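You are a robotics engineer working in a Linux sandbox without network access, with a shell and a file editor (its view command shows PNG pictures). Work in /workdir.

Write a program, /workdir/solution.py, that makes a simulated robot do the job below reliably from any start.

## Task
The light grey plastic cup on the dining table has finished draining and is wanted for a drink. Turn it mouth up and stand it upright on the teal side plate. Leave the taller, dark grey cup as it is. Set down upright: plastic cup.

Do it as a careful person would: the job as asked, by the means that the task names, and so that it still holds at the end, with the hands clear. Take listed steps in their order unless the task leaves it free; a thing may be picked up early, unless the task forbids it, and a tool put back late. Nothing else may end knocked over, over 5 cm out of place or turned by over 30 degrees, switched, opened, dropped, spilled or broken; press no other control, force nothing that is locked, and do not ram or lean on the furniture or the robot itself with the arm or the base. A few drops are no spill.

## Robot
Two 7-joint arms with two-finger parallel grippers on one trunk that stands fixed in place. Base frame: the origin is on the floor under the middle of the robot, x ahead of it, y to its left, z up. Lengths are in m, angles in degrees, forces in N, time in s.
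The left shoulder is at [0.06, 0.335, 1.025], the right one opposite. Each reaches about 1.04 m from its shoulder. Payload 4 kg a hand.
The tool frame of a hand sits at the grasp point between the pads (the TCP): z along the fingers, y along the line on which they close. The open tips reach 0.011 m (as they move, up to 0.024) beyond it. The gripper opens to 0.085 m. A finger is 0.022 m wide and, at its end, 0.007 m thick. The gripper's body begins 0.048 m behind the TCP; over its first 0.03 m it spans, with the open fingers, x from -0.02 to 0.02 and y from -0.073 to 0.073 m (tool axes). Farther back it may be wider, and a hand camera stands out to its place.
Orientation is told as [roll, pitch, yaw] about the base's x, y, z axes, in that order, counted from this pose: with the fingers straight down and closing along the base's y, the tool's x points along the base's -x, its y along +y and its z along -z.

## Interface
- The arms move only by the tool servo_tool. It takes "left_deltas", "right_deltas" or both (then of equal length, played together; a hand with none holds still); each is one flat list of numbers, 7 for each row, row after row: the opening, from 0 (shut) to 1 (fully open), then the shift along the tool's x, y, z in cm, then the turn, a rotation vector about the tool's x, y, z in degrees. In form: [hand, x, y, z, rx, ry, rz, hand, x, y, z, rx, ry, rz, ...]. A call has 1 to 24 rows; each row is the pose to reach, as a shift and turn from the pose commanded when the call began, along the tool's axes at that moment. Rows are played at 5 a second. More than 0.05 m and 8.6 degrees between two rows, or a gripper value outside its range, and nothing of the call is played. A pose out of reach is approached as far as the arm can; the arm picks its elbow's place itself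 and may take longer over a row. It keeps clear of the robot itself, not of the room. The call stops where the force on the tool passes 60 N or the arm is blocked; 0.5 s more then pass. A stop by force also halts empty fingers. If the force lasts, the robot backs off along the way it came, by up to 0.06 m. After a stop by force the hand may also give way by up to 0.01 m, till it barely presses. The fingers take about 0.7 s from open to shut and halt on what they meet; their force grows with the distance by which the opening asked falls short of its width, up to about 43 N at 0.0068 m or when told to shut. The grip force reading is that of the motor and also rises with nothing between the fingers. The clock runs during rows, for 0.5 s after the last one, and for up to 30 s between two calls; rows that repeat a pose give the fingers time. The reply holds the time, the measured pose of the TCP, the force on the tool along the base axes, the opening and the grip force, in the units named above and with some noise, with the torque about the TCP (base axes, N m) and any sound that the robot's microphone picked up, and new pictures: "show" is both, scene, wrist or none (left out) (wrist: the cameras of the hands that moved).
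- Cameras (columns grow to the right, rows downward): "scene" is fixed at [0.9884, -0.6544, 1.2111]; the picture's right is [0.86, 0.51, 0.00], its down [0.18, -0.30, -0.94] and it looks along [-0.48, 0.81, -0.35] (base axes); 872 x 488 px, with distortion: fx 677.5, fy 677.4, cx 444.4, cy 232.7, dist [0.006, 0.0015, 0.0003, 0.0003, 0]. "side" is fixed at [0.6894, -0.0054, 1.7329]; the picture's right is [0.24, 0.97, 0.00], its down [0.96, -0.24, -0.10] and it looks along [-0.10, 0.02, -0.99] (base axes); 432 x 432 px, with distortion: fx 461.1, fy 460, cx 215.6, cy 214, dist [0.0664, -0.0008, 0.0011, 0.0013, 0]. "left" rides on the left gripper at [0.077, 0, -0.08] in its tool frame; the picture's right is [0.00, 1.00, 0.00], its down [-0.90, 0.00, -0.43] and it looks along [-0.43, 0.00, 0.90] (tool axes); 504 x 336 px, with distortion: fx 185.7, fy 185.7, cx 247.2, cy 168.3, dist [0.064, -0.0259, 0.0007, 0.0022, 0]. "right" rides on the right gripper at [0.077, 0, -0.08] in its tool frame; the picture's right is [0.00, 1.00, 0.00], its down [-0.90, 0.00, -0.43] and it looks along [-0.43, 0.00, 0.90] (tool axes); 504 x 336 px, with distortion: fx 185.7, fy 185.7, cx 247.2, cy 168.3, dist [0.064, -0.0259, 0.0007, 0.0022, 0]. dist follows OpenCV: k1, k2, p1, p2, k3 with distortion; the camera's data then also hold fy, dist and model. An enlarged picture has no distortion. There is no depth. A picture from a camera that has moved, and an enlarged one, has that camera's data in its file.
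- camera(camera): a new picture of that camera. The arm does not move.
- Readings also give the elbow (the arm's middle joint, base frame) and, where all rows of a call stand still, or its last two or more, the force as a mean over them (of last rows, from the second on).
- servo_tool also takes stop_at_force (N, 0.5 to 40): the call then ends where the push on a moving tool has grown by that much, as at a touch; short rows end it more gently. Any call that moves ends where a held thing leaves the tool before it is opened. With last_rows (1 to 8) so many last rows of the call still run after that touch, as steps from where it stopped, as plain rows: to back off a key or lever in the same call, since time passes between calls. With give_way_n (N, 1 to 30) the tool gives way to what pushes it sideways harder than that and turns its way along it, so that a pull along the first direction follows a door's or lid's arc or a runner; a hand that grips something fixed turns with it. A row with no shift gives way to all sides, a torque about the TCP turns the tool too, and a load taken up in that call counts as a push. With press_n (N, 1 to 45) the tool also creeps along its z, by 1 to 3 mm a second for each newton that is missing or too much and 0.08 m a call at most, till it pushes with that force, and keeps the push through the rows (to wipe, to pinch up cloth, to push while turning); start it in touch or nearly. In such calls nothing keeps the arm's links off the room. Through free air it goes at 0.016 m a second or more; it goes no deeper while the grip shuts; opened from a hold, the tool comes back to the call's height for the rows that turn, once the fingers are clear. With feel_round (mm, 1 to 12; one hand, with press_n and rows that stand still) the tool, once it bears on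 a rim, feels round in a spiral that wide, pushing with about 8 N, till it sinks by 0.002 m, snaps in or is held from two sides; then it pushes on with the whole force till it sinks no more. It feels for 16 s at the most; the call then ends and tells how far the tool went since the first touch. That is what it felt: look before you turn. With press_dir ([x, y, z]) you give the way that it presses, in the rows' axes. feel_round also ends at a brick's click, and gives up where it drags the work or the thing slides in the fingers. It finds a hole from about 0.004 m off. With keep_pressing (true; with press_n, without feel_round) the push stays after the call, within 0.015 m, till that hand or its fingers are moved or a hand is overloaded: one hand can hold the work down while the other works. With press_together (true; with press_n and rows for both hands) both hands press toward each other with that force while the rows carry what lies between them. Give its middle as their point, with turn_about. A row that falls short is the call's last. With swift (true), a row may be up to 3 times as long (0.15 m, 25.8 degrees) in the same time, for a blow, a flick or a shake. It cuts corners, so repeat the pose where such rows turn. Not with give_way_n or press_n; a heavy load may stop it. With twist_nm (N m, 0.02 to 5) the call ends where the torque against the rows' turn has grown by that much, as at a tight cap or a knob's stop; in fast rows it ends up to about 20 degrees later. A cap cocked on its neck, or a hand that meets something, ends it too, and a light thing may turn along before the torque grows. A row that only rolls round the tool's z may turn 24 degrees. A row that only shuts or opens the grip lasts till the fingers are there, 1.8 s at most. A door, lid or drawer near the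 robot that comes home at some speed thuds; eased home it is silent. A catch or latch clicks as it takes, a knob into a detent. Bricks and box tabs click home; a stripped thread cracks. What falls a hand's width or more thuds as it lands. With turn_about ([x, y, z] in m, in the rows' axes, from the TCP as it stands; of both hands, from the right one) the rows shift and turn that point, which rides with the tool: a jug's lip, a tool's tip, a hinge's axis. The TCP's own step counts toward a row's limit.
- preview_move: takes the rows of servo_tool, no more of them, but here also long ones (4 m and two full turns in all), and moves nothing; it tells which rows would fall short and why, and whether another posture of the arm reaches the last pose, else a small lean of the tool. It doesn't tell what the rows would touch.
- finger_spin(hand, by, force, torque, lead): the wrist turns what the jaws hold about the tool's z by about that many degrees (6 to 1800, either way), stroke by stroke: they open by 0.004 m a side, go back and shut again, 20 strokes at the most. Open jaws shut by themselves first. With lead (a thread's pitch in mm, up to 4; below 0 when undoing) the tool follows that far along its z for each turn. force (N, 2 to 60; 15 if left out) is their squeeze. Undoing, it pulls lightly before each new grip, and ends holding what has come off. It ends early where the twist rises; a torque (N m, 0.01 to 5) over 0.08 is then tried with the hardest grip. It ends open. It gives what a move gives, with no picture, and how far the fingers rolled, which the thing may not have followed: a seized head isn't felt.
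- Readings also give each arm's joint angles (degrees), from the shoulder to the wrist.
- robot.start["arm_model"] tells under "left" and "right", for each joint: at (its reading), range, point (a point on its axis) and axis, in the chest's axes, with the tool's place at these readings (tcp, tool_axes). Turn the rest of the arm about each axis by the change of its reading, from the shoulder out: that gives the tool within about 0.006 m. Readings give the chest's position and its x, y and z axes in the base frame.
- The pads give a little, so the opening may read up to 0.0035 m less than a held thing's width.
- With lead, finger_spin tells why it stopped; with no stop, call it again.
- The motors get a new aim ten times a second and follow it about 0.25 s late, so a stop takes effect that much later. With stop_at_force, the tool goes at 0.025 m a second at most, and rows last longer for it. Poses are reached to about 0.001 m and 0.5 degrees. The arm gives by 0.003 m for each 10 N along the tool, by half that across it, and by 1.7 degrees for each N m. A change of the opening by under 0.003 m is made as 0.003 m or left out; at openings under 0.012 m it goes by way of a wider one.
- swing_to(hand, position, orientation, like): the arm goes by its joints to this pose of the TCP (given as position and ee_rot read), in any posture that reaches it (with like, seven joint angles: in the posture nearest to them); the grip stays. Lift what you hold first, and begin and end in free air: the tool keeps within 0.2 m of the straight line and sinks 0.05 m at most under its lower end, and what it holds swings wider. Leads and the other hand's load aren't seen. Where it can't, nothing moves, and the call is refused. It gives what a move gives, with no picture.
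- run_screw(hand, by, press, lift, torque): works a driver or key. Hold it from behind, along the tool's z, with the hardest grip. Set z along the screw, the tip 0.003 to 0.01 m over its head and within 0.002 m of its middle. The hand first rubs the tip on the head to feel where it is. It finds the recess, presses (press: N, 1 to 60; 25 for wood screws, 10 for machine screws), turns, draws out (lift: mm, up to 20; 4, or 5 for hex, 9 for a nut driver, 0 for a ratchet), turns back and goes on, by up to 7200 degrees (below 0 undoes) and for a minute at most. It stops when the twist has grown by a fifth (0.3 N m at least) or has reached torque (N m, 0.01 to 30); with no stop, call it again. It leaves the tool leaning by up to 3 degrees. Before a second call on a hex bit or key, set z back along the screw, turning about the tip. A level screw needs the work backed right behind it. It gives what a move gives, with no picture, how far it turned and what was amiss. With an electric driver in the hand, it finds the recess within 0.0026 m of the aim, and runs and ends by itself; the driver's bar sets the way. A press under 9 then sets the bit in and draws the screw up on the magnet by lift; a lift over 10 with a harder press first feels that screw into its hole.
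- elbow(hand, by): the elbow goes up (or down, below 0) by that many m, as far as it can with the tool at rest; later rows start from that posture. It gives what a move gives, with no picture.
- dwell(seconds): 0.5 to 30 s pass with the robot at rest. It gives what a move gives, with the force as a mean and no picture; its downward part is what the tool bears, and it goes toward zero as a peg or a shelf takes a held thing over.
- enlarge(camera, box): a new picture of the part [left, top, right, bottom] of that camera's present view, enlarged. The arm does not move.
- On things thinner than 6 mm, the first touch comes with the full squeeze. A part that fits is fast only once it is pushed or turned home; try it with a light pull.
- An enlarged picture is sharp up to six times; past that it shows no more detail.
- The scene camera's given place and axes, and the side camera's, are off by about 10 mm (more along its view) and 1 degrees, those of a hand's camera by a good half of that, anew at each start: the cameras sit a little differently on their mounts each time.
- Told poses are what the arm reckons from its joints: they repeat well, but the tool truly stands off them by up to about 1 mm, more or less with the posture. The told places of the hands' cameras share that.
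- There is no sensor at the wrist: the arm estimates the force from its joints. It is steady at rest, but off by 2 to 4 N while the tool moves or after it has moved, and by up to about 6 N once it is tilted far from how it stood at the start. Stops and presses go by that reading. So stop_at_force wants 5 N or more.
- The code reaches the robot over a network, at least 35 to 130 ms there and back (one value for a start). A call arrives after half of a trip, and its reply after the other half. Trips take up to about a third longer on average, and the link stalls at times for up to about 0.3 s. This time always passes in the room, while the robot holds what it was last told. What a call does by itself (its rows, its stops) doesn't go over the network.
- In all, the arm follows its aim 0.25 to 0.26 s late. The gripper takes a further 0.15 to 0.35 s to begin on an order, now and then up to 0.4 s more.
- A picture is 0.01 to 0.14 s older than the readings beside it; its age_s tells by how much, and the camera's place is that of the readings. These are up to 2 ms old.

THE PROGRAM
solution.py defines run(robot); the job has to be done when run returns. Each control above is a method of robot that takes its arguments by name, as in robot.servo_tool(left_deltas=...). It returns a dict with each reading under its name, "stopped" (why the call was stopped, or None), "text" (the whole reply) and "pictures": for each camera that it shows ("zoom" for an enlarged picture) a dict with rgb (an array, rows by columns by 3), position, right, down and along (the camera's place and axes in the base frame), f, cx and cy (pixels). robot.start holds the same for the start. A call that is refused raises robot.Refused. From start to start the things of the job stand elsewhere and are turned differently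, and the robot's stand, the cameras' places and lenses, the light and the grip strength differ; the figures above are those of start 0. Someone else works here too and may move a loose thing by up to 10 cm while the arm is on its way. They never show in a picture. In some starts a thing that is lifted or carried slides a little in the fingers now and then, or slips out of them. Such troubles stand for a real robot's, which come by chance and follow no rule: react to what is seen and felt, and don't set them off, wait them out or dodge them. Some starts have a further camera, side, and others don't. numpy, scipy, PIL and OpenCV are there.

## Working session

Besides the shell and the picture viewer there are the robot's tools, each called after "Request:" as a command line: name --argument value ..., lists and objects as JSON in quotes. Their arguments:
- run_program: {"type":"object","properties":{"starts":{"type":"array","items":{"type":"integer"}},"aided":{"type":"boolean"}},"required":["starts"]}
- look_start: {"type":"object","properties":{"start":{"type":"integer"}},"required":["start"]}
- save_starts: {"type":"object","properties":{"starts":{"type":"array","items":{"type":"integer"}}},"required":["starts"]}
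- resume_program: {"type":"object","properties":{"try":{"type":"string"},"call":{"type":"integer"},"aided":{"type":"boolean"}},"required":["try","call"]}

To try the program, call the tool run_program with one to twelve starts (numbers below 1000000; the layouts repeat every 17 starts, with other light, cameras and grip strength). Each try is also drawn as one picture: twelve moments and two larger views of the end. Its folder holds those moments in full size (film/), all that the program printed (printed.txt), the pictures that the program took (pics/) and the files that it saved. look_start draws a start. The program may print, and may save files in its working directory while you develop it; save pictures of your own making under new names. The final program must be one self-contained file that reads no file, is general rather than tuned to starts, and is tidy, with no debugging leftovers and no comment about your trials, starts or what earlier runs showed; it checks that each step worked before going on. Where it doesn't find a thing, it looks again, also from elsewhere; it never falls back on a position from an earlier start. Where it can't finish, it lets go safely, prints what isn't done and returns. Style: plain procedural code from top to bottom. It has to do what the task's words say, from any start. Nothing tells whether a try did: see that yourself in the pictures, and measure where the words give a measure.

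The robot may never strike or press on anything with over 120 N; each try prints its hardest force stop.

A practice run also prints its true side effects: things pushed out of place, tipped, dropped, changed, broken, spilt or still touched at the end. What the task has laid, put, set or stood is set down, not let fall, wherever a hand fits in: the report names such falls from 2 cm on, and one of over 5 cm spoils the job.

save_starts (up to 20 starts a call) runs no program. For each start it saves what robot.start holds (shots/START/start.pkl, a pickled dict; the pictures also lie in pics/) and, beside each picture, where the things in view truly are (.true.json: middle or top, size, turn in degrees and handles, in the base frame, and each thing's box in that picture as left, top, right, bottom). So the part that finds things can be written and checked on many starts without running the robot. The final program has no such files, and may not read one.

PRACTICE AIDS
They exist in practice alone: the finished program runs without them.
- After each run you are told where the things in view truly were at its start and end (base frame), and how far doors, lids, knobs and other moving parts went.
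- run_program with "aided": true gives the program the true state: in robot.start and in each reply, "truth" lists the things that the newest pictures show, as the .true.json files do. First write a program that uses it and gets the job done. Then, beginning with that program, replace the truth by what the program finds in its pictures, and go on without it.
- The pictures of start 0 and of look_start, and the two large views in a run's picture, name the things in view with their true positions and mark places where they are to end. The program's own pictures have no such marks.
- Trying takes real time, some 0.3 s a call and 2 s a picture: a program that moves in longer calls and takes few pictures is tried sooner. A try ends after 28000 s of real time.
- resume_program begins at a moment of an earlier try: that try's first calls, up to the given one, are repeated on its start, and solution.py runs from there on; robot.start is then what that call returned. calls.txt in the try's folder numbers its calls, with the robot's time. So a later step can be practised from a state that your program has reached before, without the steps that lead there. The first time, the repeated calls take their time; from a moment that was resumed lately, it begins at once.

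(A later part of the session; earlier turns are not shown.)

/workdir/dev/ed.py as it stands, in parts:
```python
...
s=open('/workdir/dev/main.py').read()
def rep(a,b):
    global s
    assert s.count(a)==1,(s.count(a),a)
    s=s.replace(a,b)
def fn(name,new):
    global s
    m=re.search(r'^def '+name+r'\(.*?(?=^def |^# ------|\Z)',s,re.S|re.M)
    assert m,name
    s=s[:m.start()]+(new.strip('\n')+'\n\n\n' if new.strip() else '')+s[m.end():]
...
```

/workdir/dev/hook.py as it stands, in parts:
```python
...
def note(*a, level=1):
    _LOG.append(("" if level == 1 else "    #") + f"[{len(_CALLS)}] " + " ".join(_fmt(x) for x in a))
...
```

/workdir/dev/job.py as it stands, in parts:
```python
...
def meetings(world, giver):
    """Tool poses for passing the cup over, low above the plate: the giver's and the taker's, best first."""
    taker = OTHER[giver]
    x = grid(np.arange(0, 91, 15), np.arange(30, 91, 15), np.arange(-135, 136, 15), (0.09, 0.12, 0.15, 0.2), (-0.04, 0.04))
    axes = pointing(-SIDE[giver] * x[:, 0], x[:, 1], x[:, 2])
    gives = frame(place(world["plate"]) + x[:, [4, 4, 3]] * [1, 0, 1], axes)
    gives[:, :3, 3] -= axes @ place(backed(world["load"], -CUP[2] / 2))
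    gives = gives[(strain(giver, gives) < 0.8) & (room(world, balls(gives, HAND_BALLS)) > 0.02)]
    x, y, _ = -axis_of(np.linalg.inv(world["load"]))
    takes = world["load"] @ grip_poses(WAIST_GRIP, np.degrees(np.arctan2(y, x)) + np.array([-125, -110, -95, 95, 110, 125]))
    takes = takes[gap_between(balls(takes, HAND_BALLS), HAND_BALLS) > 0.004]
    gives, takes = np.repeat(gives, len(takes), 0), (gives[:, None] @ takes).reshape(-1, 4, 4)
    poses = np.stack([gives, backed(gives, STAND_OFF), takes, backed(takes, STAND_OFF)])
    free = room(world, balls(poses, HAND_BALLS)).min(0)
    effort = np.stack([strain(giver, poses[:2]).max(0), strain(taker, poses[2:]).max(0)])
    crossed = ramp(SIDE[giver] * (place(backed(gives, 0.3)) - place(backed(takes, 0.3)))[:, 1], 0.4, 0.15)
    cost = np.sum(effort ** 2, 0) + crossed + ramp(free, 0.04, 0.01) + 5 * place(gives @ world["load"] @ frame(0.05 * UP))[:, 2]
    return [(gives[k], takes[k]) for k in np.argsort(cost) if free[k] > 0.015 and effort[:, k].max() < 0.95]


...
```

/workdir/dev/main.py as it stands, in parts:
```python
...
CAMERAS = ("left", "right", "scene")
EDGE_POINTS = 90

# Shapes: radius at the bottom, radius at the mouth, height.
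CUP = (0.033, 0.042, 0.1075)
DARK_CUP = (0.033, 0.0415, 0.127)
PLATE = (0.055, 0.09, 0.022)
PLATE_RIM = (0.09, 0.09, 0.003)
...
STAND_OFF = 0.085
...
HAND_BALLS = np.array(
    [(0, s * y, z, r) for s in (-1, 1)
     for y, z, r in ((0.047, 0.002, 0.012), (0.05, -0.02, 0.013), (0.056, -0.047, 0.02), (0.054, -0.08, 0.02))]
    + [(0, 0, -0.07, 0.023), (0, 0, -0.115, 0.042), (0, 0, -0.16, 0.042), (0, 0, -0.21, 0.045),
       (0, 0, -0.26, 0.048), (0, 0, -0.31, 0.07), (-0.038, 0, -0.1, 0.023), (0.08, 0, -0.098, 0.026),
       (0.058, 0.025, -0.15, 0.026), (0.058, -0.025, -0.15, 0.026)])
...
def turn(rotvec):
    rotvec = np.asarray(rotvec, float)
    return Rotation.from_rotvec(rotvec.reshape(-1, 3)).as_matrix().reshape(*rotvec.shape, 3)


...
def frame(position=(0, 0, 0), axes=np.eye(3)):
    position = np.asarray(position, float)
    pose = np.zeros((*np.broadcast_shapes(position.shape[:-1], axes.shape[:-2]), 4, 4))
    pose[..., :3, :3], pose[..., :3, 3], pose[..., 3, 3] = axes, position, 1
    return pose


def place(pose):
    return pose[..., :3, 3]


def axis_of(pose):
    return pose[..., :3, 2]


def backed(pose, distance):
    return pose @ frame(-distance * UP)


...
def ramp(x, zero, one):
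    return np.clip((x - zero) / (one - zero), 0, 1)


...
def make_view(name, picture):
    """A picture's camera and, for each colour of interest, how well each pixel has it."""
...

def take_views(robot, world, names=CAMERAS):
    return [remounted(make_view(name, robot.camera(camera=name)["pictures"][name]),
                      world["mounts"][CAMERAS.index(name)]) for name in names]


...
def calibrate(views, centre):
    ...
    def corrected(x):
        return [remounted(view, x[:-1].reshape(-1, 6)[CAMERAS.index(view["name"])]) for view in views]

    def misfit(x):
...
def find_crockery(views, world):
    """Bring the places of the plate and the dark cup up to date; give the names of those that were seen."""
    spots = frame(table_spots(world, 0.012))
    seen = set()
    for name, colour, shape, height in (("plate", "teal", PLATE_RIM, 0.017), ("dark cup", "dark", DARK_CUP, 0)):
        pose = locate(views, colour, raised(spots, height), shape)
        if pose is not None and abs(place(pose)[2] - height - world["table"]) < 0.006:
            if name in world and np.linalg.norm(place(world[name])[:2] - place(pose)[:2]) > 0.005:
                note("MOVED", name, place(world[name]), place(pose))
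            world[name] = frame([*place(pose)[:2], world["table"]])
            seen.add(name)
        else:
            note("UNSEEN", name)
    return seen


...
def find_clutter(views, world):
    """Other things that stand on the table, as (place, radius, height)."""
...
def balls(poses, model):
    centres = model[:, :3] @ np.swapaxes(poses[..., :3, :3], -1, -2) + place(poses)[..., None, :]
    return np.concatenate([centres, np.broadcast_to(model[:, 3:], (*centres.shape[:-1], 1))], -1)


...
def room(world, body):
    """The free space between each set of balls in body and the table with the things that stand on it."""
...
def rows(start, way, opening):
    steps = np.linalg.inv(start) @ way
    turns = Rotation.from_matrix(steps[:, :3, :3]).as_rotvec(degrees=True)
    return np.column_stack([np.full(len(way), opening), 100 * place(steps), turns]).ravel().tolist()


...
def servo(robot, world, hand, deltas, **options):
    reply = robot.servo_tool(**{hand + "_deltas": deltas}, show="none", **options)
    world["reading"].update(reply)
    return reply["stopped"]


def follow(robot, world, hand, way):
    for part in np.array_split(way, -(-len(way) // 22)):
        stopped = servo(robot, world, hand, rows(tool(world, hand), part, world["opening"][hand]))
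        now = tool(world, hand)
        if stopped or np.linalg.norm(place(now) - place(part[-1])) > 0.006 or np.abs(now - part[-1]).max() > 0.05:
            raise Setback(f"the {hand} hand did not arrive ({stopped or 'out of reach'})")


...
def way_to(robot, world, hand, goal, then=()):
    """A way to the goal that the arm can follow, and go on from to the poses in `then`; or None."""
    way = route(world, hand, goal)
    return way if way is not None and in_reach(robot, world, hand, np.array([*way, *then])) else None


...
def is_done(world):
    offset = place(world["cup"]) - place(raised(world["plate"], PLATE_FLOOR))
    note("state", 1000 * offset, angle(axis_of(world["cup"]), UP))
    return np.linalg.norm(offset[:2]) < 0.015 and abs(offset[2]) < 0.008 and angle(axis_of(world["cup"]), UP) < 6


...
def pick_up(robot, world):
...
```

```bash
cd /workdir; sed -n 420,912p dev/main.py
```

```text
            for island in islands(filled) if 6 < len(island) < 150]


# ---------------------------------------------------------------- room and reach

def tool(world, hand):
    reading = world["reading"]
    lean = Rotation.from_euler("xyz", reading[hand + "_ee_rot"], degrees=True).as_matrix()
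    return frame(reading[hand + "_position"], lean @ FINGERS_DOWN)


def balls(poses, model):
    centres = model[:, :3] @ np.swapaxes(poses[..., :3, :3], -1, -2) + place(poses)[..., None, :]
    return np.concatenate([centres, np.broadcast_to(model[:, 3:], (*centres.shape[:-1], 1))], -1)


def gap_between(body, other):
    """The free space between each set of balls in body and one other set."""
    distance = cdist(body[..., :3].reshape(-1, 3), other[:, :3]) - other[:, 3]
    return (distance.min(-1).reshape(body.shape[:-1]) - body[..., 3]).min(-1)


def room(world, body):
    """The free space between each set of balls in body and the table with the things that stand on it."""
    posts = list(world["clutter"])
    if "dark cup" in world:
        posts.append((place(world["dark cup"]), DARK_CUP[1] + 0.01, DARK_CUP[2] + 0.01))
    if "plate" in world:
        spot = place(world["plate"])
        dish = ramp(np.linalg.norm(body[..., :2] - spot[:2], axis=-1) + body[..., 3] / 2, PLATE[0] - 0.005, PLATE[0] + 0.015)
        posts.append((spot, PLATE[1], PLATE_FLOOR + (PLATE[2] - PLATE_FLOOR) * dish))
    free = height = body[..., 2] - world["table"]
    for spot, width, top in posts:
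        across = np.hypot(body[..., 0] - spot[0], body[..., 1] - spot[1]) - width
        free = np.minimum(free, np.hypot(np.maximum(across, 0), np.maximum(height - top, 0)))
    return (free - body[..., 3]).min(-1)


def strain(hand, poses):
    """How hard these tool poses are for the arm with its elbow up: 0 is easy, 1 is at a limit."""
    upper, fore, wrist_length = 0.421, 0.314, 0.31
    stretch = place(backed(poses, wrist_length)) - [0.06, 0.335 * SIDE[hand], 1.025]
    length = np.linalg.norm(stretch, axis=-1, keepdims=True)
    out, lean = stretch / length, np.array([0, 0.4 * SIDE[hand], 1])
    up = unit(lean - dot(lean, out) * out)
    cos = np.clip((fore ** 2 + length ** 2 - upper ** 2) / (2 * fore * length), -1, 1)
    sin = np.sqrt(1 - cos ** 2)
    forearm, top = cos * out - sin * up, sin * out + cos * up
    top = (turn(swing(forearm, axis_of(poses))) @ top[..., None])[..., 0]
    return np.max([ramp(length[..., 0], 0.62, 0.725), ramp(length[..., 0], 0.42, 0.28),
                   ramp(angle(forearm, axis_of(poses)), 65, 115), ramp(angle(top, poses[..., :3, 0]), 70, 175)], 0)


def segment(start, goal, pace, laps=0):
    """Poses along the straight way; laps adds whole turns about the tool's z."""
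    lean = swing(axis_of(start), axis_of(goal))
    rest = (turn(lean) @ start[:3, :3]).T @ goal[:3, :3]
    roll = np.degrees(np.arctan2(rest[1, 0], rest[0, 0])) + 360 * laps
    shift = place(goal) - place(start)
    count = int(max(np.linalg.norm(shift) / pace[0], np.hypot(np.degrees(np.linalg.norm(lean)), roll) / pace[1])) + 1
    s = np.arange(1, count + 1) / count
    return frame(place(start) + s[:, None] * shift, turn(s[:, None] * lean) @ start[:3, :3] @ spin("z", s * roll))


def lowest_clear(world, way, model, clearance, obstacles):
    """The poses of the way, each lifted no more than it takes for the model to pass; None if it cannot."""
    lifts = np.arange(0, 0.25, 0.004)
    body = balls(raised(way[:, None], lifts), model)
    free = np.minimum(room(world, body[..., None, :]), gap_between(body[..., None, :], obstacles))
    # Near its ends the way may be as tight as these are.
    needed = np.min([free[end, 0] + 0.3 * np.linalg.norm((body - body[end, 0])[..., :2], axis=-1) for end in (0, -1)], 0)
    clear = np.all(free >= np.minimum(needed, clearance) - 0.002, -1)
    clear[[0, -1]] = np.logical_and.accumulate(clear[[0, -1]], 1)
    for sweep in (clear, clear[::-1]):
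        for k in range(1, len(way)):
            sweep[k] &= maximum_filter1d(sweep[k - 1], 5)
    return raised(way, lifts[clear.argmax(1)]) if clear.any() else None


def route(world, hand, goal):
    """A clear way to the goal, or None. Reach allowing, a held cup is first brought there and then turned."""
    start = tool(world, hand)
    model, clearance, pace, stops = HAND_BALLS, np.full(len(HAND_BALLS), HAND_CLEARANCE), BRISK, [start]
    obstacles = balls(tool(world, OTHER[hand]), HAND_BALLS)
    if world["holder"] == hand:
        model = np.concatenate([model, balls(world["load"], CUP_BALLS)])
        clearance, pace = np.append(clearance, np.full(len(CUP_BALLS), CUP_CLEARANCE)), SLOW
        shift = place((goal - start) @ backed(world["load"], -CUP[2] / 2))
        stops.insert(0, frame(shift * [1, 1, 0]) @ start)
    elif world["cup"] is not None:
        obstacles = np.concatenate([obstacles, balls(world["cup"], CUP_BALLS)])
    ways = [np.concatenate([[start], segment(start, stop, pace), segment(stop, goal, pace, laps)])
            for stop in stops for laps in (0, -1, 1)]
    way = min(ways, key=lambda way: strain(hand, way).max() > 0.97)
    way = lowest_clear(world, way, model, clearance, obstacles)
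    if way is None:
        return None
    return np.concatenate([segment(start, way[0], pace), way[1:-1], segment(way[-2], goal, pace)])


# ---------------------------------------------------------------- moving

def rows(start, way, opening):
    steps = np.linalg.inv(start) @ way
    turns = Rotation.from_matrix(steps[:, :3, :3]).as_rotvec(degrees=True)
    return np.column_stack([np.full(len(way), opening), 100 * place(steps), turns]).ravel().tolist()


def in_reach(robot, world, hand, way):
    way = way[np.unique(np.linspace(0, len(way) - 1, 24).round().astype(int))]
    try:
        reply = robot.preview_move(**{hand + "_deltas": rows(tool(world, hand), way, world["opening"][hand])})
    except robot.Refused as e:
        note("refused", e)
        return False
    if "fall short" in reply["text"]:
        note("preview", reply["text"])
    return "fall short" not in reply["text"]


def servo(robot, world, hand, deltas, **options):
    reply = robot.servo_tool(**{hand + "_deltas": deltas}, show="none", **options)
    world["reading"].update(reply)
    return reply["stopped"]


def follow(robot, world, hand, way):
    for part in np.array_split(way, -(-len(way) // 22)):
        stopped = servo(robot, world, hand, rows(tool(world, hand), part, world["opening"][hand]))
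        now = tool(world, hand)
        if stopped or np.linalg.norm(place(now) - place(part[-1])) > 0.006 or np.abs(now - part[-1]).max() > 0.05:
            raise Setback(f"the {hand} hand did not arrive ({stopped or 'out of reach'})")


def glide(robot, world, hand, goal):
    """Slowly along the straight way."""
    follow(robot, world, hand, segment(tool(world, hand), goal, SLOW))


def way_to(robot, world, hand, goal, then=()):
    """A way to the goal that the arm can follow, and go on from to the poses in `then`; or None."""
    way = route(world, hand, goal)
    return way if way is not None and in_reach(robot, world, hand, np.array([*way, *then])) else None


def go_and_watch(robot, world, hand, target, heading=35, tilt=40):
    """Go where the hand's camera has the target in the clear part of its picture, if there is a way."""
    axes = pointing(-SIDE[hand] * heading, tilt, 0)
    for distance in (0.36, 0.42, 0.48):
        way = way_to(robot, world, hand, frame(target - axes @ [0.077 - 0.26 * distance, 0, 0.97 * distance - 0.08], axes))
        if way is not None:
            return follow(robot, world, hand, way)
    note("no lookout", hand)


def set_fingers(robot, world, hand, width):
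    world["opening"][hand] = float(np.clip(width / FULL_OPENING, 0, 1))
    servo(robot, world, hand, [world["opening"][hand], 0, 0, 0, 0, 0, 0] * 5)


def is_holding(world, hand):
    reading = world["reading"]
    return reading[hand + "_finger_force"] > HOLDING_FORCE / 2 and reading[hand + "_gripper_width"] > 0.06


def squeeze(robot, world, hand):
    """Shut the fingers by small steps till they hold the cup, and no harder than that."""
    while world["reading"][hand + "_finger_force"] < HOLDING_FORCE:
        width = min(world["opening"][hand] * FULL_OPENING - 0.0031, 0.073)
        if width < 0.058:
            raise Setback(f"the {hand} hand is empty")
        set_fingers(robot, world, hand, width)
        note("grip", hand, width, world["reading"][hand + "_gripper_width"], world["reading"][hand + "_finger_force"], world["reading"][hand + "_ft_force"])


def withdraw(robot, world, hand):
    """Open the hand and, if it is at the cup, draw it back."""
    if world["opening"][hand] < 1:
        set_fingers(robot, world, hand, FULL_OPENING)
    if world["holder"] == hand:
        world["holder"] = None
    pose = tool(world, hand)
    if world["cup"] is not None and gap_between(balls(pose, HAND_BALLS), balls(world["cup"], CUP_BALLS)) < 0.015:
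        ahead = place(np.linalg.inv(pose) @ backed(world["cup"], -CUP[2] / 2))[2]
        glide(robot, world, hand, backed(pose, np.clip(STAND_OFF + 0.015 - ahead, 0.02, STAND_OFF)))


# ---------------------------------------------------------------- looking

def spot_plate(robot, world):
    """The plate's rough place, seen from where the hands are or with them turned to look further."""
    spots = grid(np.arange(0.3, 1.15, 0.02), np.arange(-0.6, 0.6, 0.02), np.arange(0.55, 1.0, 0.015))
    views = []
    for heading in (None, 20, -20):
        if heading is not None:
            for hand, side in SIDE.items():
                glide(robot, world, hand, frame(place(tool(world, hand)), pointing(side * heading, 20, side * 160)))
        views += take_views(robot, world)
        teal = spots[np.nansum([sample(view["teal"], project(view, spots)) for view in views], 0) > 0.9]
        scores = score(views, "teal", frame(teal), PLATE_RIM)
        note("spot", scores.max(initial=0))
        if scores.max(initial=0) > 0.25:
            return teal[scores.argmax()], views
    raise Setback("the plate is not in sight")


def survey(robot, world):
    """Look at the table from several sides, calibrate the cameras and find what stands there."""
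    world["mounts"] = np.zeros((len(CAMERAS), 6))
    centre, views = spot_plate(robot, world)
    world["table"] = centre[2] + DARK_CUP[2]
    for back, aside, height, heading, tilt, roll in SURVEY:
        for hand, side in SIDE.items():
            pose = frame(centre + [-back, side * aside, height], pointing(-side * heading, tilt, side * roll))
            way = way_to(robot, world, hand, pose)
            if way is not None:
                follow(robot, world, hand, way)
        views += take_views(robot, world, SIDE)
    world["mounts"], world["table"] = calibrate(views, centre - PLATE[2] * UP)
    world["plate"] = frame([*centre[:2], world["table"]])
    search(robot, world, {"cup", "plate", "dark cup"})
    world["clutter"] = find_clutter([remounted(view, world["mounts"][CAMERAS.index(view["name"])]) for view in views], world)
    world["surveyed"] = True


def look_round(robot, world):
    """With the hands empty, find the plate and both cups anew; give the names of those that were seen."""
    views = take_views(robot, world)
    seen = find_crockery(views, world)
    cup = find_resting_cup(views, world)
    note("cup", world["reading"]["clock"], *([place(cup), axis_of(cup)] if cup is not None else ["UNSEEN"]))
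    if cup is None:
        return seen
    world["cup"] = cup
    return seen | {"cup"}


def change_view(robot, world, stance):
    """Send the empty hands to look at the table from elsewhere."""
    ahead, aside, heading, tilt = stance
    for hand, side in SIDE.items():
        if hand != world["holder"]:
            go_and_watch(robot, world, hand, place(world["plate"]) + [ahead, side * aside, 0], heading, tilt)


def search(robot, world, wanted):
    """Look round from one place after another till the wanted things are found."""
    for stance in (None, *SEARCH):
        if stance:
            change_view(robot, world, stance)
        wanted = wanted - look_round(robot, world)
        if not wanted:
            return
    raise Setback("not in sight: " + ", ".join(sorted(wanted)))


def check_load(robot, world):
    """See how the cup sits in the hand now, and where the plate and the dark cup are."""
    hand = world["holder"]
    squeeze(robot, world, hand)
    views, pose = take_views(robot, world), tool(world, hand)
    seen = find_crockery(views, world)
    cup = find_held_cup(views, pose, world["load"])
    if cup is None:
        raise Setback("the cup is not to be seen in the hand")
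    note("load", hand, world["reading"]["clock"], world["reading"][hand + "_gripper_width"], world["reading"][hand + "_finger_force"], 1000 * place(backed(np.linalg.inv(pose) @ cup, -0.045)), angle(axis_of(cup), axis_of(pose)), "SLID" * int(apart(cup, pose @ world["load"]) > 0.006))
    world["cup"], world["load"] = cup, np.linalg.inv(pose) @ cup
    return seen | {"cup"}


def is_done(world):
    offset = place(world["cup"]) - place(raised(world["plate"], PLATE_FLOOR))
    note("state", 1000 * offset, angle(axis_of(world["cup"]), UP))
    return np.linalg.norm(offset[:2]) < 0.015 and abs(offset[2]) < 0.008 and angle(axis_of(world["cup"]), UP) < 6


# ---------------------------------------------------------------- the job

def grip_poses(grip, azimuths):
    """Tool poses in the cup's frame; at roll 0 the camera is on the side of the mouth."""
    height, lean, short, roll = grip
    return backed(frame(height * UP, spin("z", azimuths) @ spin("y", -lean) @ spin("z", roll)), short)


def nearest_grip(cup, grip, pose):
    """The tool pose for this grip that comes from the same side as the given pose."""
    x, y, _ = -axis_of(np.linalg.inv(cup) @ pose)
    return cup @ grip_poses(grip, np.degrees(np.arctan2(y, x)))


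def rate(world, hand, poses):
    """The cost of working at these tool poses and of drawing back from them; infinite without room."""
    both = np.stack([poses, backed(poses, STAND_OFF)])
    free = room(world, balls(both, HAND_BALLS)).min(0)
    cost = strain(hand, both).max(0) + ramp(free, 0.05, 0) - SIDE[hand] * place(both[1])[:, 1]
    return np.where(free > 0, cost, np.inf)


def close_in(robot, world, hand, grip, look):
    """From the stand-off, move in on the cup by steps, looking before each, and take hold of it."""
    for stand_off in (0.055, 0.0, None):
        cup = world["cup"]
        if "cup" not in look(robot, world) and stand_off is not None:
            raise Setback("the cup is out of sight")
        if apart(world["cup"], cup) > 0.01:
            raise Setback("the cup has moved")
        if stand_off is not None:
            pose = nearest_grip(world["cup"], grip, tool(world, hand))
            body = balls(pose, HAND_BALLS)
            note("room", room(world, body), gap_between(body, balls(tool(world, OTHER[hand]), HAND_BALLS)), level=2)
            if min(room(world, body), gap_between(body, balls(tool(world, OTHER[hand]), HAND_BALLS))) < -0.004:
                raise Setback(f"the {hand} hand has no room at the cup")
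            glide(robot, world, hand, backed(pose, stand_off))
    squeeze(robot, world, hand)
    world["holder"], world["load"] = hand, np.linalg.inv(tool(world, hand)) @ world["cup"]


def pick_up(robot, world):
    options, costs = [], []
    for hand, (rank, grip) in itertools.product(SIDE, enumerate((WAIST_GRIP, *END_GRIPS))):
        poses = world["cup"] @ grip_poses(grip, np.arange(0, 360, 6))
        options += [(hand, grip, pose) for pose in poses]
        costs += list(rate(world, hand, poses) + 0.15 * rank)
    for k in shortlist(costs):
        hand, grip, pose = options[k]
        way = way_to(robot, world, hand, backed(pose, STAND_OFF), [pose])
        if way is not None:
            break
    else:
        raise Setback("no hand can get at the cup")
    note("pick", hand, grip, place(pose), axis_of(pose))
    follow(robot, world, hand, way)
    close_in(robot, world, hand, grip, look_round)
    glide(robot, world, hand, raised(tool(world, hand), CUP_CLEARANCE))


def meetings(world, grip):
    """Poses of giver and taker for passing the cup over, low above the plate; best first."""
    giver, taker, load = world["holder"], OTHER[world["holder"]], world["load"]
    heading, tilt, roll, ahead, height = grid(np.arange(0, 91, 15), np.arange(30, 91, 10), np.arange(-135, 136, 15),
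                                              (-0.04, -0.02, 0, 0.03), (0.065, 0.075, 0.085, 0.1, 0.12, 0.15, 0.2)).T
    middles = place(world["plate"]) + np.column_stack([ahead, 0 * ahead, height])
    gives = frame(middles, pointing(-SIDE[giver] * heading, tilt, roll)) @ frame(-place(backed(load, -CUP[2] / 2)))
    cost = 20 * height + 8 * np.abs(ahead) + strain(giver, gives) ** 2
    fit = (strain(giver, gives) < 0.85) & (room(world, balls(gives @ load, CUP_BALLS)) > CUP_CLEARANCE - 0.002)
    fit[fit] = room(world, balls(gives[fit], HAND_BALLS)) > 0.01
    takes = load @ grip_poses(grip, np.arange(0, 360, 12))
    takes = takes[gap_between(balls(np.stack([takes, backed(takes, 0.04)]), HAND_BALLS), HAND_BALLS).min(0) > 0.004]
    cost, gives, takes = np.repeat(cost[fit], len(takes)), np.repeat(gives[fit], len(takes), 0), (gives[fit, None] @ takes).reshape(-1, 4, 4)
    effort = strain(taker, np.stack([takes, backed(takes, STAND_OFF)])).max(0)
    crossed = ramp(SIDE[giver] * place(backed(gives, 0.3) - backed(takes, 0.3))[:, 1], 0.4, 0.15)
    fit = (effort < 0.9) & (crossed < 1)
    cost, gives, takes = (cost + effort ** 2 + crossed)[fit], gives[fit], takes[fit]
    free = room(world, balls(np.stack([gives, backed(gives, STAND_OFF), takes, backed(takes, STAND_OFF)]), HAND_BALLS)).min(0)
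    cost = np.where(free > 0.01, cost + 0.5 * ramp(free, 0.03, 0.01), np.inf)
    return [(gives[k], takes[k], grip) for k in shortlist(cost)]


def hand_over(robot, world):
    """Pass the cup to the other hand, which takes it by the waist if that is free."""
    giver, taker, load = world["holder"], OTHER[world["holder"]], world["load"]
    for give, take, grip in meetings(world, WAIST_GRIP) or meetings(world, END_GRIPS[0]):
        way = way_to(robot, world, giver, give, [backed(give, STAND_OFF)])
        if way is None:
            continue
        note("give", place(give), axis_of(give), "take", place(take), axis_of(take), "cup", axis_of(give @ world["load"]))
        follow(robot, world, giver, way)
        check_load(robot, world)
        if apart(world["load"], load) > 0.01:
            raise Setback("the cup has slid in the fingers")
        take = nearest_grip(world["cup"], grip, take)
        way = way_to(robot, world, taker, backed(take, STAND_OFF), [take])
        if way is not None:
            break
    else:
        raise Setback("the hands cannot meet")
    follow(robot, world, taker, way)
    close_in(robot, world, taker, grip, check_load)
    withdraw(robot, world, giver)


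def placings(world):
    """Tool poses in which the held cup stands mouth up on the plate; best first."""
    poses = world["plate"] @ frame(PLATE_FLOOR * UP, spin("z", np.arange(0, 360, 8))) @ np.linalg.inv(world["load"])
    return poses[shortlist(rate(world, world["holder"], poses))]


def touch_down(robot, world, depth):
    """Lower the held cup till it is borne from below."""
    hand = world["holder"]
    start = tool(world, hand)
    way = raised(start, -np.linspace(0, depth, 13)[1:])
    stopped = servo(robot, world, hand, rows(start, way, world["opening"][hand]), stop_at_force=6)
    note("touch", bool(stopped), 1000 * place(tool(world, hand) - start), world["reading"][hand + "_ft_force"])


def set_down(robot, world):
    """Stand the cup mouth up on the plate; False if the hand cannot do that with the grip it has."""
    hand = world["holder"]
    if not len(placings(world)):
        return False
    go_and_watch(robot, world, OTHER[hand], place(world["plate"]) + [0, -0.05 * SIDE[hand], 0.05], heading=60, tilt=50)
    check_load(robot, world)
    for pose in placings(world):
        way = way_to(robot, world, hand, raised(pose, CUP_CLEARANCE + 0.004), [pose, backed(pose, STAND_OFF)])
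        if way is not None:
            break
    else:
        return False
    note("place", place(pose), axis_of(pose))
    plate = world["plate"]
    follow(robot, world, hand, way)
    for height in (CUP_CLEARANCE, 0.005):
        check_load(robot, world)
        cup = world["cup"]
        upright = frame(place(world["plate"]) + PLATE_FLOOR * UP, turn(swing(axis_of(cup), UP)) @ cup[:3, :3])
        pose = upright @ np.linalg.inv(world["load"])
        if apart(world["plate"], plate) > 0.01:
            raise Setback("the plate has moved")
        if room(world, balls(pose, HAND_BALLS)) < -0.002:
            raise Setback("the hand has no room at the plate")
        glide(robot, world, hand, raised(pose, height))
    touch_down(robot, world, 0.012)
    check_load(robot, world)
    if not is_done(world):
        raise Setback("the cup does not stand on the plate yet")
    withdraw(robot, world, hand)
    go_and_watch(robot, world, hand, place(world["plate"]) + [0, 0.1 * SIDE[hand], 0])
    return True


def recover(robot, world, setbacks):
    """Let things come to rest and draw back the empty hands; the more setbacks in a row, the fresher the start."""
    world["reading"].update(robot.dwell(seconds=1.5))
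    holder = world["holder"]
    if holder:
        world["cup"] = tool(world, holder) @ world["load"]
    for hand in SIDE:
        if hand != holder or not is_holding(world, hand):
            withdraw(robot, world, hand)
    if setbacks == MAX_SETBACKS_IN_A_ROW // 2:
        let_go(robot, world)
    if world["surveyed"] and (setbacks > 1 or holder != world["holder"]):
        change_view(robot, world, SEARCH[(setbacks - 1) % len(SEARCH)])


def let_go(robot, world):
    """Lower the cup onto what is under it, open the hand and draw it back."""
    if world["holder"]:
        body = balls(tool(world, world["holder"]) @ world["load"], CUP_BALLS)
        touch_down(robot, world, (body[:, 2] - body[:, 3]).min() - world["table"] + 0.005)
        withdraw(robot, world, world["holder"])


def next_step(robot, world):
    """Do what the state of things calls for; True once the cup stands on the plate."""
    if not world["surveyed"]:
        survey(robot, world)
    elif world["holder"] is None:
        search(robot, world, {"cup"})
        if is_done(world):
            return True
        pick_up(robot, world)
    else:
        check_load(robot, world)
        if not set_down(robot, world):
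            hand_over(robot, world)
    return False


def run(robot):
    world = {"reading": dict(robot.start), "surveyed": False, "cup": None, "clutter": [],
             "holder": None, "load": None, "opening": {hand: 1.0 for hand in SIDE}}
    setbacks = 0
    for _ in range(MAX_STEPS):
        try:
            if setbacks:
                recover(robot, world, setbacks)
            if next_step(robot, world):
                print("Done: the cup stands mouth up on the plate.")
                return
            setbacks = 0
        except (Setback, robot.Refused) as trouble:
            note("SETBACK", world["reading"]["clock"], trouble)
            print(f"Setback: {trouble}.")
            setbacks += 1
            if setbacks > MAX_SETBACKS_IN_A_ROW:
                break
    try:
        let_go(robot, world)
    except (Setback, robot.Refused) as trouble:
        print(f"Setback: {trouble}.")
    print("Not done: the cup does not stand mouth up on the plate.")
```

```bash
cd /workdir; cat dev/hook.py; echo ------; cat dev/drop.py; echo -----; cat dev/ed.py; cat dev/lg.sh; ls; ls dev
```

```text
# ---- development hook
import pickle as _pickle
_LOG = []
_CALLS = []
def _fmt(a):
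    if isinstance(a, np.ndarray):
        return np.array2string(a, precision=3 if np.abs(a).max() < 2 else 1, suppress_small=True, separator=",").replace(" ", "")
    if isinstance(a, (float, np.floating)):
        return f"{a:.4g}"
    if isinstance(a, (tuple, list)):
        return "(" + " ".join(_fmt(x) for x in a) + ")"
    return str(a)
def note(*a, level=1):
    _LOG.append(("" if level == 1 else "    #") + f"[{len(_CALLS)}] " + " ".join(_fmt(x) for x in a))
class _Rec:
    def __init__(self, robot):
        self._r = robot; self.start = robot.start; self.Refused = robot.Refused
    def __getattr__(self, name):
        def call(**kw):
            r = getattr(self._r, name)(**kw)
            _CALLS.append((name, kw, r))
            if r.get("stopped"): note("STOPPED", r.get("clock"), r["stopped"])
            for k in r:
                if "sound" in k or "heard" in k: note("SOUND", r.get("clock"), r[k])
            return r
        return call
_FITS = []
_locate = locate
def locate(views, colour, poses, shape, *a, **k):
    r = _locate(views, colour, poses, shape, *a, **k)
    _FITS.append((len(_CALLS), colour, shape, poses.mean(0), r, [{q: v[q] for q in ("name", "position", "axes", "focal", "centre", "dist")} for v in views]))
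    return r
_run = run
def run(robot):
    try:
        _run(_Rec(robot))
    finally:
        open("log.txt", "w").write("\n".join(_LOG) + "\n")
        _pickle.dump((robot.start, _CALLS), open("calls.pkl", "wb"))
        _pickle.dump(_FITS, open("fits.pkl", "wb"))
------


# ---- development: forced drops
_follow = follow
_DROP = {}
def follow(robot, world, hand, way):
    if not _DROP:
        rng = np.random.default_rng(int(abs(sum(robot.start["left_joint angles"]) * 10 + sum(robot.start["right_joint angles"]) * 1000)))
        _DROP.update(n=0, at=int(rng.integers(1, 3)), s=rng.uniform(0.05, 1.0))
    if world["holder"] == hand and len(way) > 15:
        _DROP["n"] += 1
        if _DROP["n"] == _DROP["at"]:
            k = max(int(_DROP["s"] * len(way)) - 6, 1)
            _follow(robot, world, hand, way[:k])
            d = np.array(rows(tool(world, hand), way[k:k + 6], world["opening"][hand])).reshape(-1, 7)
            d[1:, 0] = 1
            servo(robot, world, hand, d.ravel().tolist())
            c = way[min(k + 3, len(way) - 1)] @ world["load"]
            note("FORCED DROP", hand, k, len(way), place(backed(c, -CUP[2] / 2)) - place(world["plate"]), axis_of(c))
            raise Setback("forced drop")
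    _follow(robot, world, hand, way)
-----
import re
s=open('/workdir/dev/main.py').read()
def rep(a,b):
    global s
    assert s.count(a)==1,(s.count(a),a)
    s=s.replace(a,b)
def fn(name,new):
    global s
    m=re.search(r'^def '+name+r'\(.*?(?=^def |^# ------|\Z)',s,re.S|re.M)
    assert m,name
    s=s[:m.start()]+(new.strip('\n')+'\n\n\n' if new.strip() else '')+s[m.end():]
def save():
    t=s.rstrip('\n')+'\n'
    open('/workdir/dev/main.py','w').write(t)
    open('/workdir/solution.py','w').write(t+open('/workdir/dev/hook.py').read())
    compile(t,'main','exec')
#!/bin/bash
for r in "$@"; do for d in /workdir/runs/$r; do echo "== $(basename $d)"; grep -v "#" $d/log.txt | cut -c1-${W:-170}; done; done
dev
pics
runs
shots
solution.py
start0
base.py
cal0.pkl
cal0.py
cal17.pkl
drop.py
e1.py
e2.py
e3.py
e4.py
e5.py
ed.py
fit0.py
geo.py
hook.py
job.py
lg.sh
m_left.png
m_right.png
m_scene.png
m_side.png
main.py
main_v011.py
main_v012.py
main_v013.py
mont.py
t.png
t1.py
t10.py
t2.png
t2.py
t3.py
t4.py
t5.py
t6.py
t7.py
t8.py
t9.py
util.py
vis.py
```

```bash
cd /workdir/dev; cp main.py main_v015.py; cat > e6.py <<'EOF'
import re, ed
from ed import *
rep('''            if name in world and np.linalg.norm(place(world[name])[:2] - place(pose)[:2]) > 0.005:
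                note("MOVED", name, place(world[name]), place(pose))
''','')
rep('''        else:
            note("UNSEEN", name)
''','')
rep('''    except robot.Refused as e:
        note("refused", e)
        return False
    if "fall short" in reply["text"]:
        note("preview", reply["text"])
''','''    except robot.Refused:
        return False
''')
rep('''    stopped = servo(robot, world, hand, rows(start, way, world["opening"][hand]), stop_at_force=6)
''','''    servo(robot, world, hand, rows(start, way, world["opening"][hand]), stop_at_force=6)
''')
ed.s = re.sub(r'^ *note\(.*\)\n', '', ed.s, flags=re.M)
assert 'note(' not in ed.s
open('main.py','w').write(ed.s)
compile(ed.s,'m','exec')
for i,l in enumerate(ed.s.split('\n'),1):
    if len(l)>120: print(i,len(l),l)
EOF
python3 e6.py; diff main_v015.py main.py | grep -c '^<'; diff main_v015.py main.py | grep '^>' 
```

```text
443 125         dish = ramp(np.linalg.norm(body[..., :2] - spot[:2], axis=-1) + body[..., 3] / 2, PLATE[0] - 0.005, PLATE[0] + 0.015)
484 121     needed = np.min([free[end, 0] + 0.3 * np.linalg.norm((body - body[end, 0])[..., :2], axis=-1) for end in (0, -1)], 0)
560 123         way = way_to(robot, world, hand, frame(target - axes @ [0.077 - 0.26 * distance, 0, 0.97 * distance - 0.08], axes))
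629 125     world["clutter"] = find_clutter([remounted(view, world["mounts"][CAMERAS.index(view["name"])]) for view in views], world)
751 141     cost, gives, takes = np.repeat(cost[fit], len(takes)), np.repeat(gives[fit], len(takes), 0), (gives[fit, None] @ takes).reshape(-1, 4, 4)
756 126     free = room(world, balls(np.stack([gives, backed(gives, STAND_OFF), takes, backed(takes, STAND_OFF)]), HAND_BALLS)).min(0)
23
>     except robot.Refused:
>     servo(robot, world, hand, rows(start, way, world["opening"][hand]), stop_at_force=6)
```

```bash
cd /workdir/dev; cat > e7.py <<'EOF'
import re, ed
from ed import *
rep('''        dish = ramp(np.linalg.norm(body[..., :2] - spot[:2], axis=-1) + body[..., 3] / 2, PLATE[0] - 0.005, PLATE[0] + 0.015)
''','''        outward = np.linalg.norm(body[..., :2] - spot[:2], axis=-1) + body[..., 3] / 2
        dish = ramp(outward, PLATE[0] - 0.005, PLATE[0] + 0.015)
''')
rep('''    needed = np.min([free[end, 0] + 0.3 * np.linalg.norm((body - body[end, 0])[..., :2], axis=-1) for end in (0, -1)], 0)
''','''    needed = np.minimum(*(free[end, 0] + 0.3 * np.linalg.norm((body - body[end, 0])[..., :2], axis=-1)
                          for end in (0, -1)))
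''')
rep('''        way = way_to(robot, world, hand, frame(target - axes @ [0.077 - 0.26 * distance, 0, 0.97 * distance - 0.08], axes))
        if way is not None:
            return follow(robot, world, hand, way)
''','''        in_view = CAMERA_PLACE + distance * CLEAR_SIGHT
        way = way_to(robot, world, hand, frame(target - axes @ in_view, axes))
        if way is not None:
            follow(robot, world, hand, way)
            return
''')
rep('''EDGE_POINTS = 90
''','''EDGE_POINTS = 90

# A hand's camera in the tool frame, and a line of sight from it that passes the fingers.
CAMERA_PLACE = np.array([0.077, 0.0, -0.08])
CLEAR_SIGHT = np.array([-0.26, 0.0, 0.97])
''')
rep('''    world["clutter"] = find_clutter([remounted(view, world["mounts"][CAMERAS.index(view["name"])]) for view in views], world)
''','''    world["clutter"] = find_clutter(remounted(views, world["mounts"]), world)
''')
fn('remounted','''
def remounted(views, mounts):
    """The views with each camera shifted and turned by how it is off on its mount."""
    errors = [mounts[CAMERAS.index(view["name"])] for view in views]
    return [dict(view, position=view["position"] + error[:3] @ view["axes"], axes=turn(error[3:]) @ view["axes"])
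            for view, error in zip(views, errors)]
''')
fn('take_views','''
def take_views(robot, world, names=CAMERAS):
    return remounted([make_view(name, robot.camera(camera=name)["pictures"][name]) for name in names], world["mounts"])
''')
rep('''        return [remounted(view, x[:-1].reshape(-1, 6)[CAMERAS.index(view["name"])]) for view in views]
''','''        return remounted(views, x[:-1].reshape(-1, 6))
''')
rep('''    cost, gives, takes = np.repeat(cost[fit], len(takes)), np.repeat(gives[fit], len(takes), 0), (gives[fit, None] @ takes).reshape(-1, 4, 4)
''','''    cost, pairs = np.repeat(cost[fit], len(takes)), gives[fit, None] @ takes
    gives, takes = np.repeat(gives[fit], len(takes), 0), pairs.reshape(-1, 4, 4)
''')
rep('''    free = room(world, balls(np.stack([gives, backed(gives, STAND_OFF), takes, backed(takes, STAND_OFF)]), HAND_BALLS)).min(0)
''','''    poses = np.stack([gives, backed(gives, STAND_OFF), takes, backed(takes, STAND_OFF)])
    free = room(world, balls(poses, HAND_BALLS)).min(0)
''')
rep('''def pick_up(robot, world):
''','''def pick_up(robot, world):
    """Take the cup with the hand and grip that suit it best, and lift it just clear."""
''')
rep('''def is_done(world):
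''','''def is_done(world):
    """Whether the cup was last seen mouth up on the middle of the plate."""
''')
open('main.py','w').write(ed.s)
compile(ed.s,'m','exec')
for i,l in enumerate(ed.s.split('\n'),1):
    if len(l)>120: print(i,len(l),l)
# unused names
import ast
tree=ast.parse(ed.s)
names=[n.id for n in ast.walk(tree) if isinstance(n,ast.Name) and isinstance(n.ctx,ast.Load)]
for n in tree.body:
    if isinstance(n,(ast.FunctionDef,ast.ClassDef)) and n.name not in names: print("unused def",n.name)
    if isinstance(n,ast.Assign):
        for t in n.targets:
            if t.id not in names: print("unused const",t.id)
    if isinstance(n,(ast.Import,ast.ImportFrom)):
        for a in n.names:
            if (a.asname or a.name) not in names: print("unused import",a.name)
for f in ast.walk(tree):
    if isinstance(f,ast.FunctionDef):
        st={n.id for n in ast.walk(f) if isinstance(n,ast.Name) and isinstance(n.ctx,ast.Store)}|{a.arg for a in f.args.args}
        ld={n.id for n in ast.walk(f) if isinstance(n,ast.Name) and isinstance(n.ctx,ast.Load)}
        if st-ld-{'_'}: print(f.name,"unused",st-ld)
EOF
python3 e7.py
cat > hook2.py <<'EOF'


# ---- development hook
import pickle as _pickle
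_LOG = []
_CALLS = []
def _fmt(a):
    if isinstance(a, np.ndarray):
        return np.array2string(a, precision=3 if np.abs(a).max() < 2 else 1, suppress_small=True, separator=",").replace(" ", "")
    if isinstance(a, (float, np.floating)):
        return f"{a:.4g}"
    if isinstance(a, (tuple, list)):
        return "(" + " ".join(_fmt(x) for x in a) + ")"
    return str(a)
def note(*a):
    _LOG.append(f"[{len(_CALLS)}] " + " ".join(_fmt(x) for x in a))
class _Rec:
    def __init__(self, robot):
        self._r = robot; self.start = robot.start; self.Refused = robot.Refused
    def __getattr__(self, name):
        def call(**kw):
            r = getattr(self._r, name)(**kw)
            _CALLS.append((name, kw, r))
            if r.get("stopped"): note("STOPPED", r.get("clock"), r["stopped"])
            return r
        return call
def _trace(name):
    f = globals()[name]
    def g(robot, world, *a, **k):
        try:
            r = f(robot, world, *a, **k)
        except Setback as e:
            note(name, "SETBACK", e); raise
        c = world["cup"]
        note(name, world["reading"]["clock"], world["holder"], *([] if c is None else [place(c), axis_of(c)]))
        return r
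    globals()[name] = g
for _n in "spot_plate survey look_round pick_up hand_over set_down recover let_go touch_down change_view".split():
    _trace(_n)
_run = run
def run(robot):
    try:
        _run(_Rec(robot))
    finally:
        open("log.txt", "w").write("\n".join(_LOG) + "\n")
        _pickle.dump((robot.start, _CALLS), open("calls.pkl", "wb"))
EOF
cat > fault.py <<'EOF'


# ---- development: forced faults, chosen from the start's joint readings
_F = {}
def _mode(robot):
    if not _F:
        _F.update(mode=MODE, n=0, spot=0)
    return _F["mode"]
_spot = spot_plate
def spot_plate(robot, world):
    global score
    _mode(robot)
    real = score
    def blind(views, colour, poses, shape):
        _F["spot"] += 1
        return real(views, colour, poses, shape) * (_F["spot"] > 2)
    score = blind
    try:
        return _spot(robot, world)
    finally:
        score = real
_held = find_held_cup
def find_held_cup(views, grip_pose, load):
    _F["n"] += 1
    if _F["mode"][0] <= _F["n"] < _F["mode"][1]:
        return None
    return _held(views, grip_pose, load)
EOF
(cat main.py hook2.py; echo "MODE=(3,7)"; cat fault.py) > ../solution.py; python3 -m py_compile ../solution.py && echo ok
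```

```text
unused def run
ok
```

Request:
run_program --starts '[2,5,9]'

```text
start 2: the program ran to its end; ended at 369 s after 353 calls; force stops 0; side effects: none; picture: runs/016_start2/film.png
truly, at the start (base frame, m): 
truly, at the end (base frame, m): plastic cup middle [0.751, 0.012, 0.819], turned -110.0 degrees; side plate middle [0.75, 0.014, 0.771], turned 135.0 degrees; tall plastic cup middle [0.592, -0.086, 0.824], turned 135.0 degrees; lid middle [0.77, 0.193, 0.816], turned 135.0 degrees; modelling clay tub middle [0.77, 0.193, 0.789], turned 135.0 degrees; charging cable middle [0.685, 0.222, 0.74]; bottle cap middle [0.485, -0.029, 0.767], turned 135.0 degrees; screwdriver middle [0.919, -0.09, 0.771], turned -97.0 degrees; door key middle [0.887, -0.121, 0.762], turned 145.0 degrees
truly, parts that move: keyboard delete key slides from 0 (shut) to 2 (open) mm: -0 at the start, -0 to -0 on the way, -0 at the end; keyboard zero key slides from 0 (shut) to 2 (open) mm: -0 at the start, -0 to -0 on the way, -0 at the end; keyboard enter key slides from 0 (shut) to 2 (open) mm: -0 at the start, -0 to -0 on the way, -0 at the end; keyboard shift key slides from 0 (shut) to 2 (open) mm: -0 at the start, -0 to -0 on the way, -0 at the end
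Setback: the cup is not to be seen in the hand.
Setback: the cup is not to be seen in the hand.
Setback: the cup is not to be seen in the hand.
Setback: the cup is not to be seen in the hand.
Setback: the cup does not stand on the plate yet.
Setback: the cup does not stand on the plate yet.
Setback: the cup does not stand on the plate yet.
Setback: the cup does not stand on the plate yet.
Setback: the cup does not stand on the plate yet.
Setback: the cup does not stand on the plate yet.
Setback: the cup does not stand on the plate yet.
Setback: the cup does not stand on the plate yet.
Setback: the left hand did not arrive (out of reach).
Setback: the left hand did not arrive (out of reach).
Done: the cup stands mouth up on the plate.

start 5: the program ran to its end; ended at 181 s after 150 calls; force stops 0; side effects: none; picture: runs/016_start5/film.png
truly, at the start (base frame, m): 
truly, at the end (base frame, m): plastic cup middle [0.784, 0.048, 0.819], turned -140.0 degrees; side plate middle [0.785, 0.049, 0.771], turned 135.0 degrees; lid middle [0.805, 0.228, 0.816], turned 135.0 degrees; tall plastic cup middle [0.628, -0.051, 0.824], turned 135.0 degrees; modelling clay tub middle [0.805, 0.228, 0.789], turned 135.0 degrees; charging cable middle [0.72, 0.258, 0.74]; bottle cap middle [0.521, 0.006, 0.767], turned 135.0 degrees; door key middle [0.922, -0.085, 0.762], turned 145.0 degrees; screwdriver middle [0.954, -0.054, 0.771], turned -97.0 degrees
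truly, parts that move: keyboard delete key slides from 0 (shut) to 2 (open) mm: -0 at the start, -0 to -0 on the way, -0 at the end; keyboard enter key slides from 0 (shut) to 2 (open) mm: -0 at the start, -0 to -0 on the way, -0 at the end; keyboard shift key slides from 0 (shut) to 2 (open) mm: -0 at the start, -0 to -0 on the way, -0 at the end; keyboard zero key slides from 0 (shut) to 2 (open) mm: -0 at the start, -0 to -0 on the way, -0 at the end
Setback: the cup is not to be seen in the hand.
Setback: the cup is not to be seen in the hand.
Setback: the cup is not to be seen in the hand.
Setback: the cup is not to be seen in the hand.
Done: the cup stands mouth up on the plate.

start 9: the program ran to its end; ended at 180 s after 151 calls; force stops 0; side effects: none; picture: runs/016_start9/film.png
truly, at the start (base frame, m): 
truly, at the end (base frame, m): plastic cup middle [0.749, 0.083, 0.819], turned -137.0 degrees; side plate middle [0.75, 0.085, 0.771], turned 135.0 degrees; lid middle [0.77, 0.264, 0.816], turned 135.0 degrees; tall plastic cup middle [0.592, -0.015, 0.824], turned 135.0 degrees; modelling clay tub middle [0.77, 0.264, 0.789], turned 135.0 degrees; charging cable middle [0.685, 0.293, 0.74]; bottle cap middle [0.485, 0.042, 0.767], turned 135.0 degrees; door key middle [0.887, -0.05, 0.762], turned 145.0 degrees; screwdriver middle [0.919, -0.019, 0.771], turned -97.0 degrees
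truly, parts that move: keyboard delete key slides from 0 (shut) to 2 (open) mm: -0 at the start, -0 to -0 on the way, -0 at the end; keyboard zero key slides from 0 (shut) to 2 (open) mm: -0 at the start, -0 to -0 on the way, -0 at the end; keyboard nine key slides from 0 (shut) to 2 (open) mm: -0 at the start, -0 to -0 on the way, -0 at the end; keyboard eight key slides from 0 (shut) to 2 (open) mm: -0 at the start, -0 to -0 on the way, -0 at the end; keyboard p key slides from 0 (shut) to 2 (open) mm: -0 at the start, -0 to -0 on the way, -0 at the end; keyboard o key slides from 0 (shut) to 2 (open) mm: -0 at the start, -0 to -0 on the way, -0 at the end; keyboard seven key slides from 0 (shut) to 2 (open) mm: -0 at the start, -0 to -0 on the way, -0 at the end; keyboard enter key slides from 0 (shut) to 2 (open) mm: -0 at the start, -0 to -0 on the way, -0 at the end
Setback: the cup is not to be seen in the hand.
Setback: the cup is not to be seen in the hand.
Setback: the cup is not to be seen in the hand.
Setback: the cup is not to be seen in the hand.
Done: the cup stands mouth up on the plate.
```

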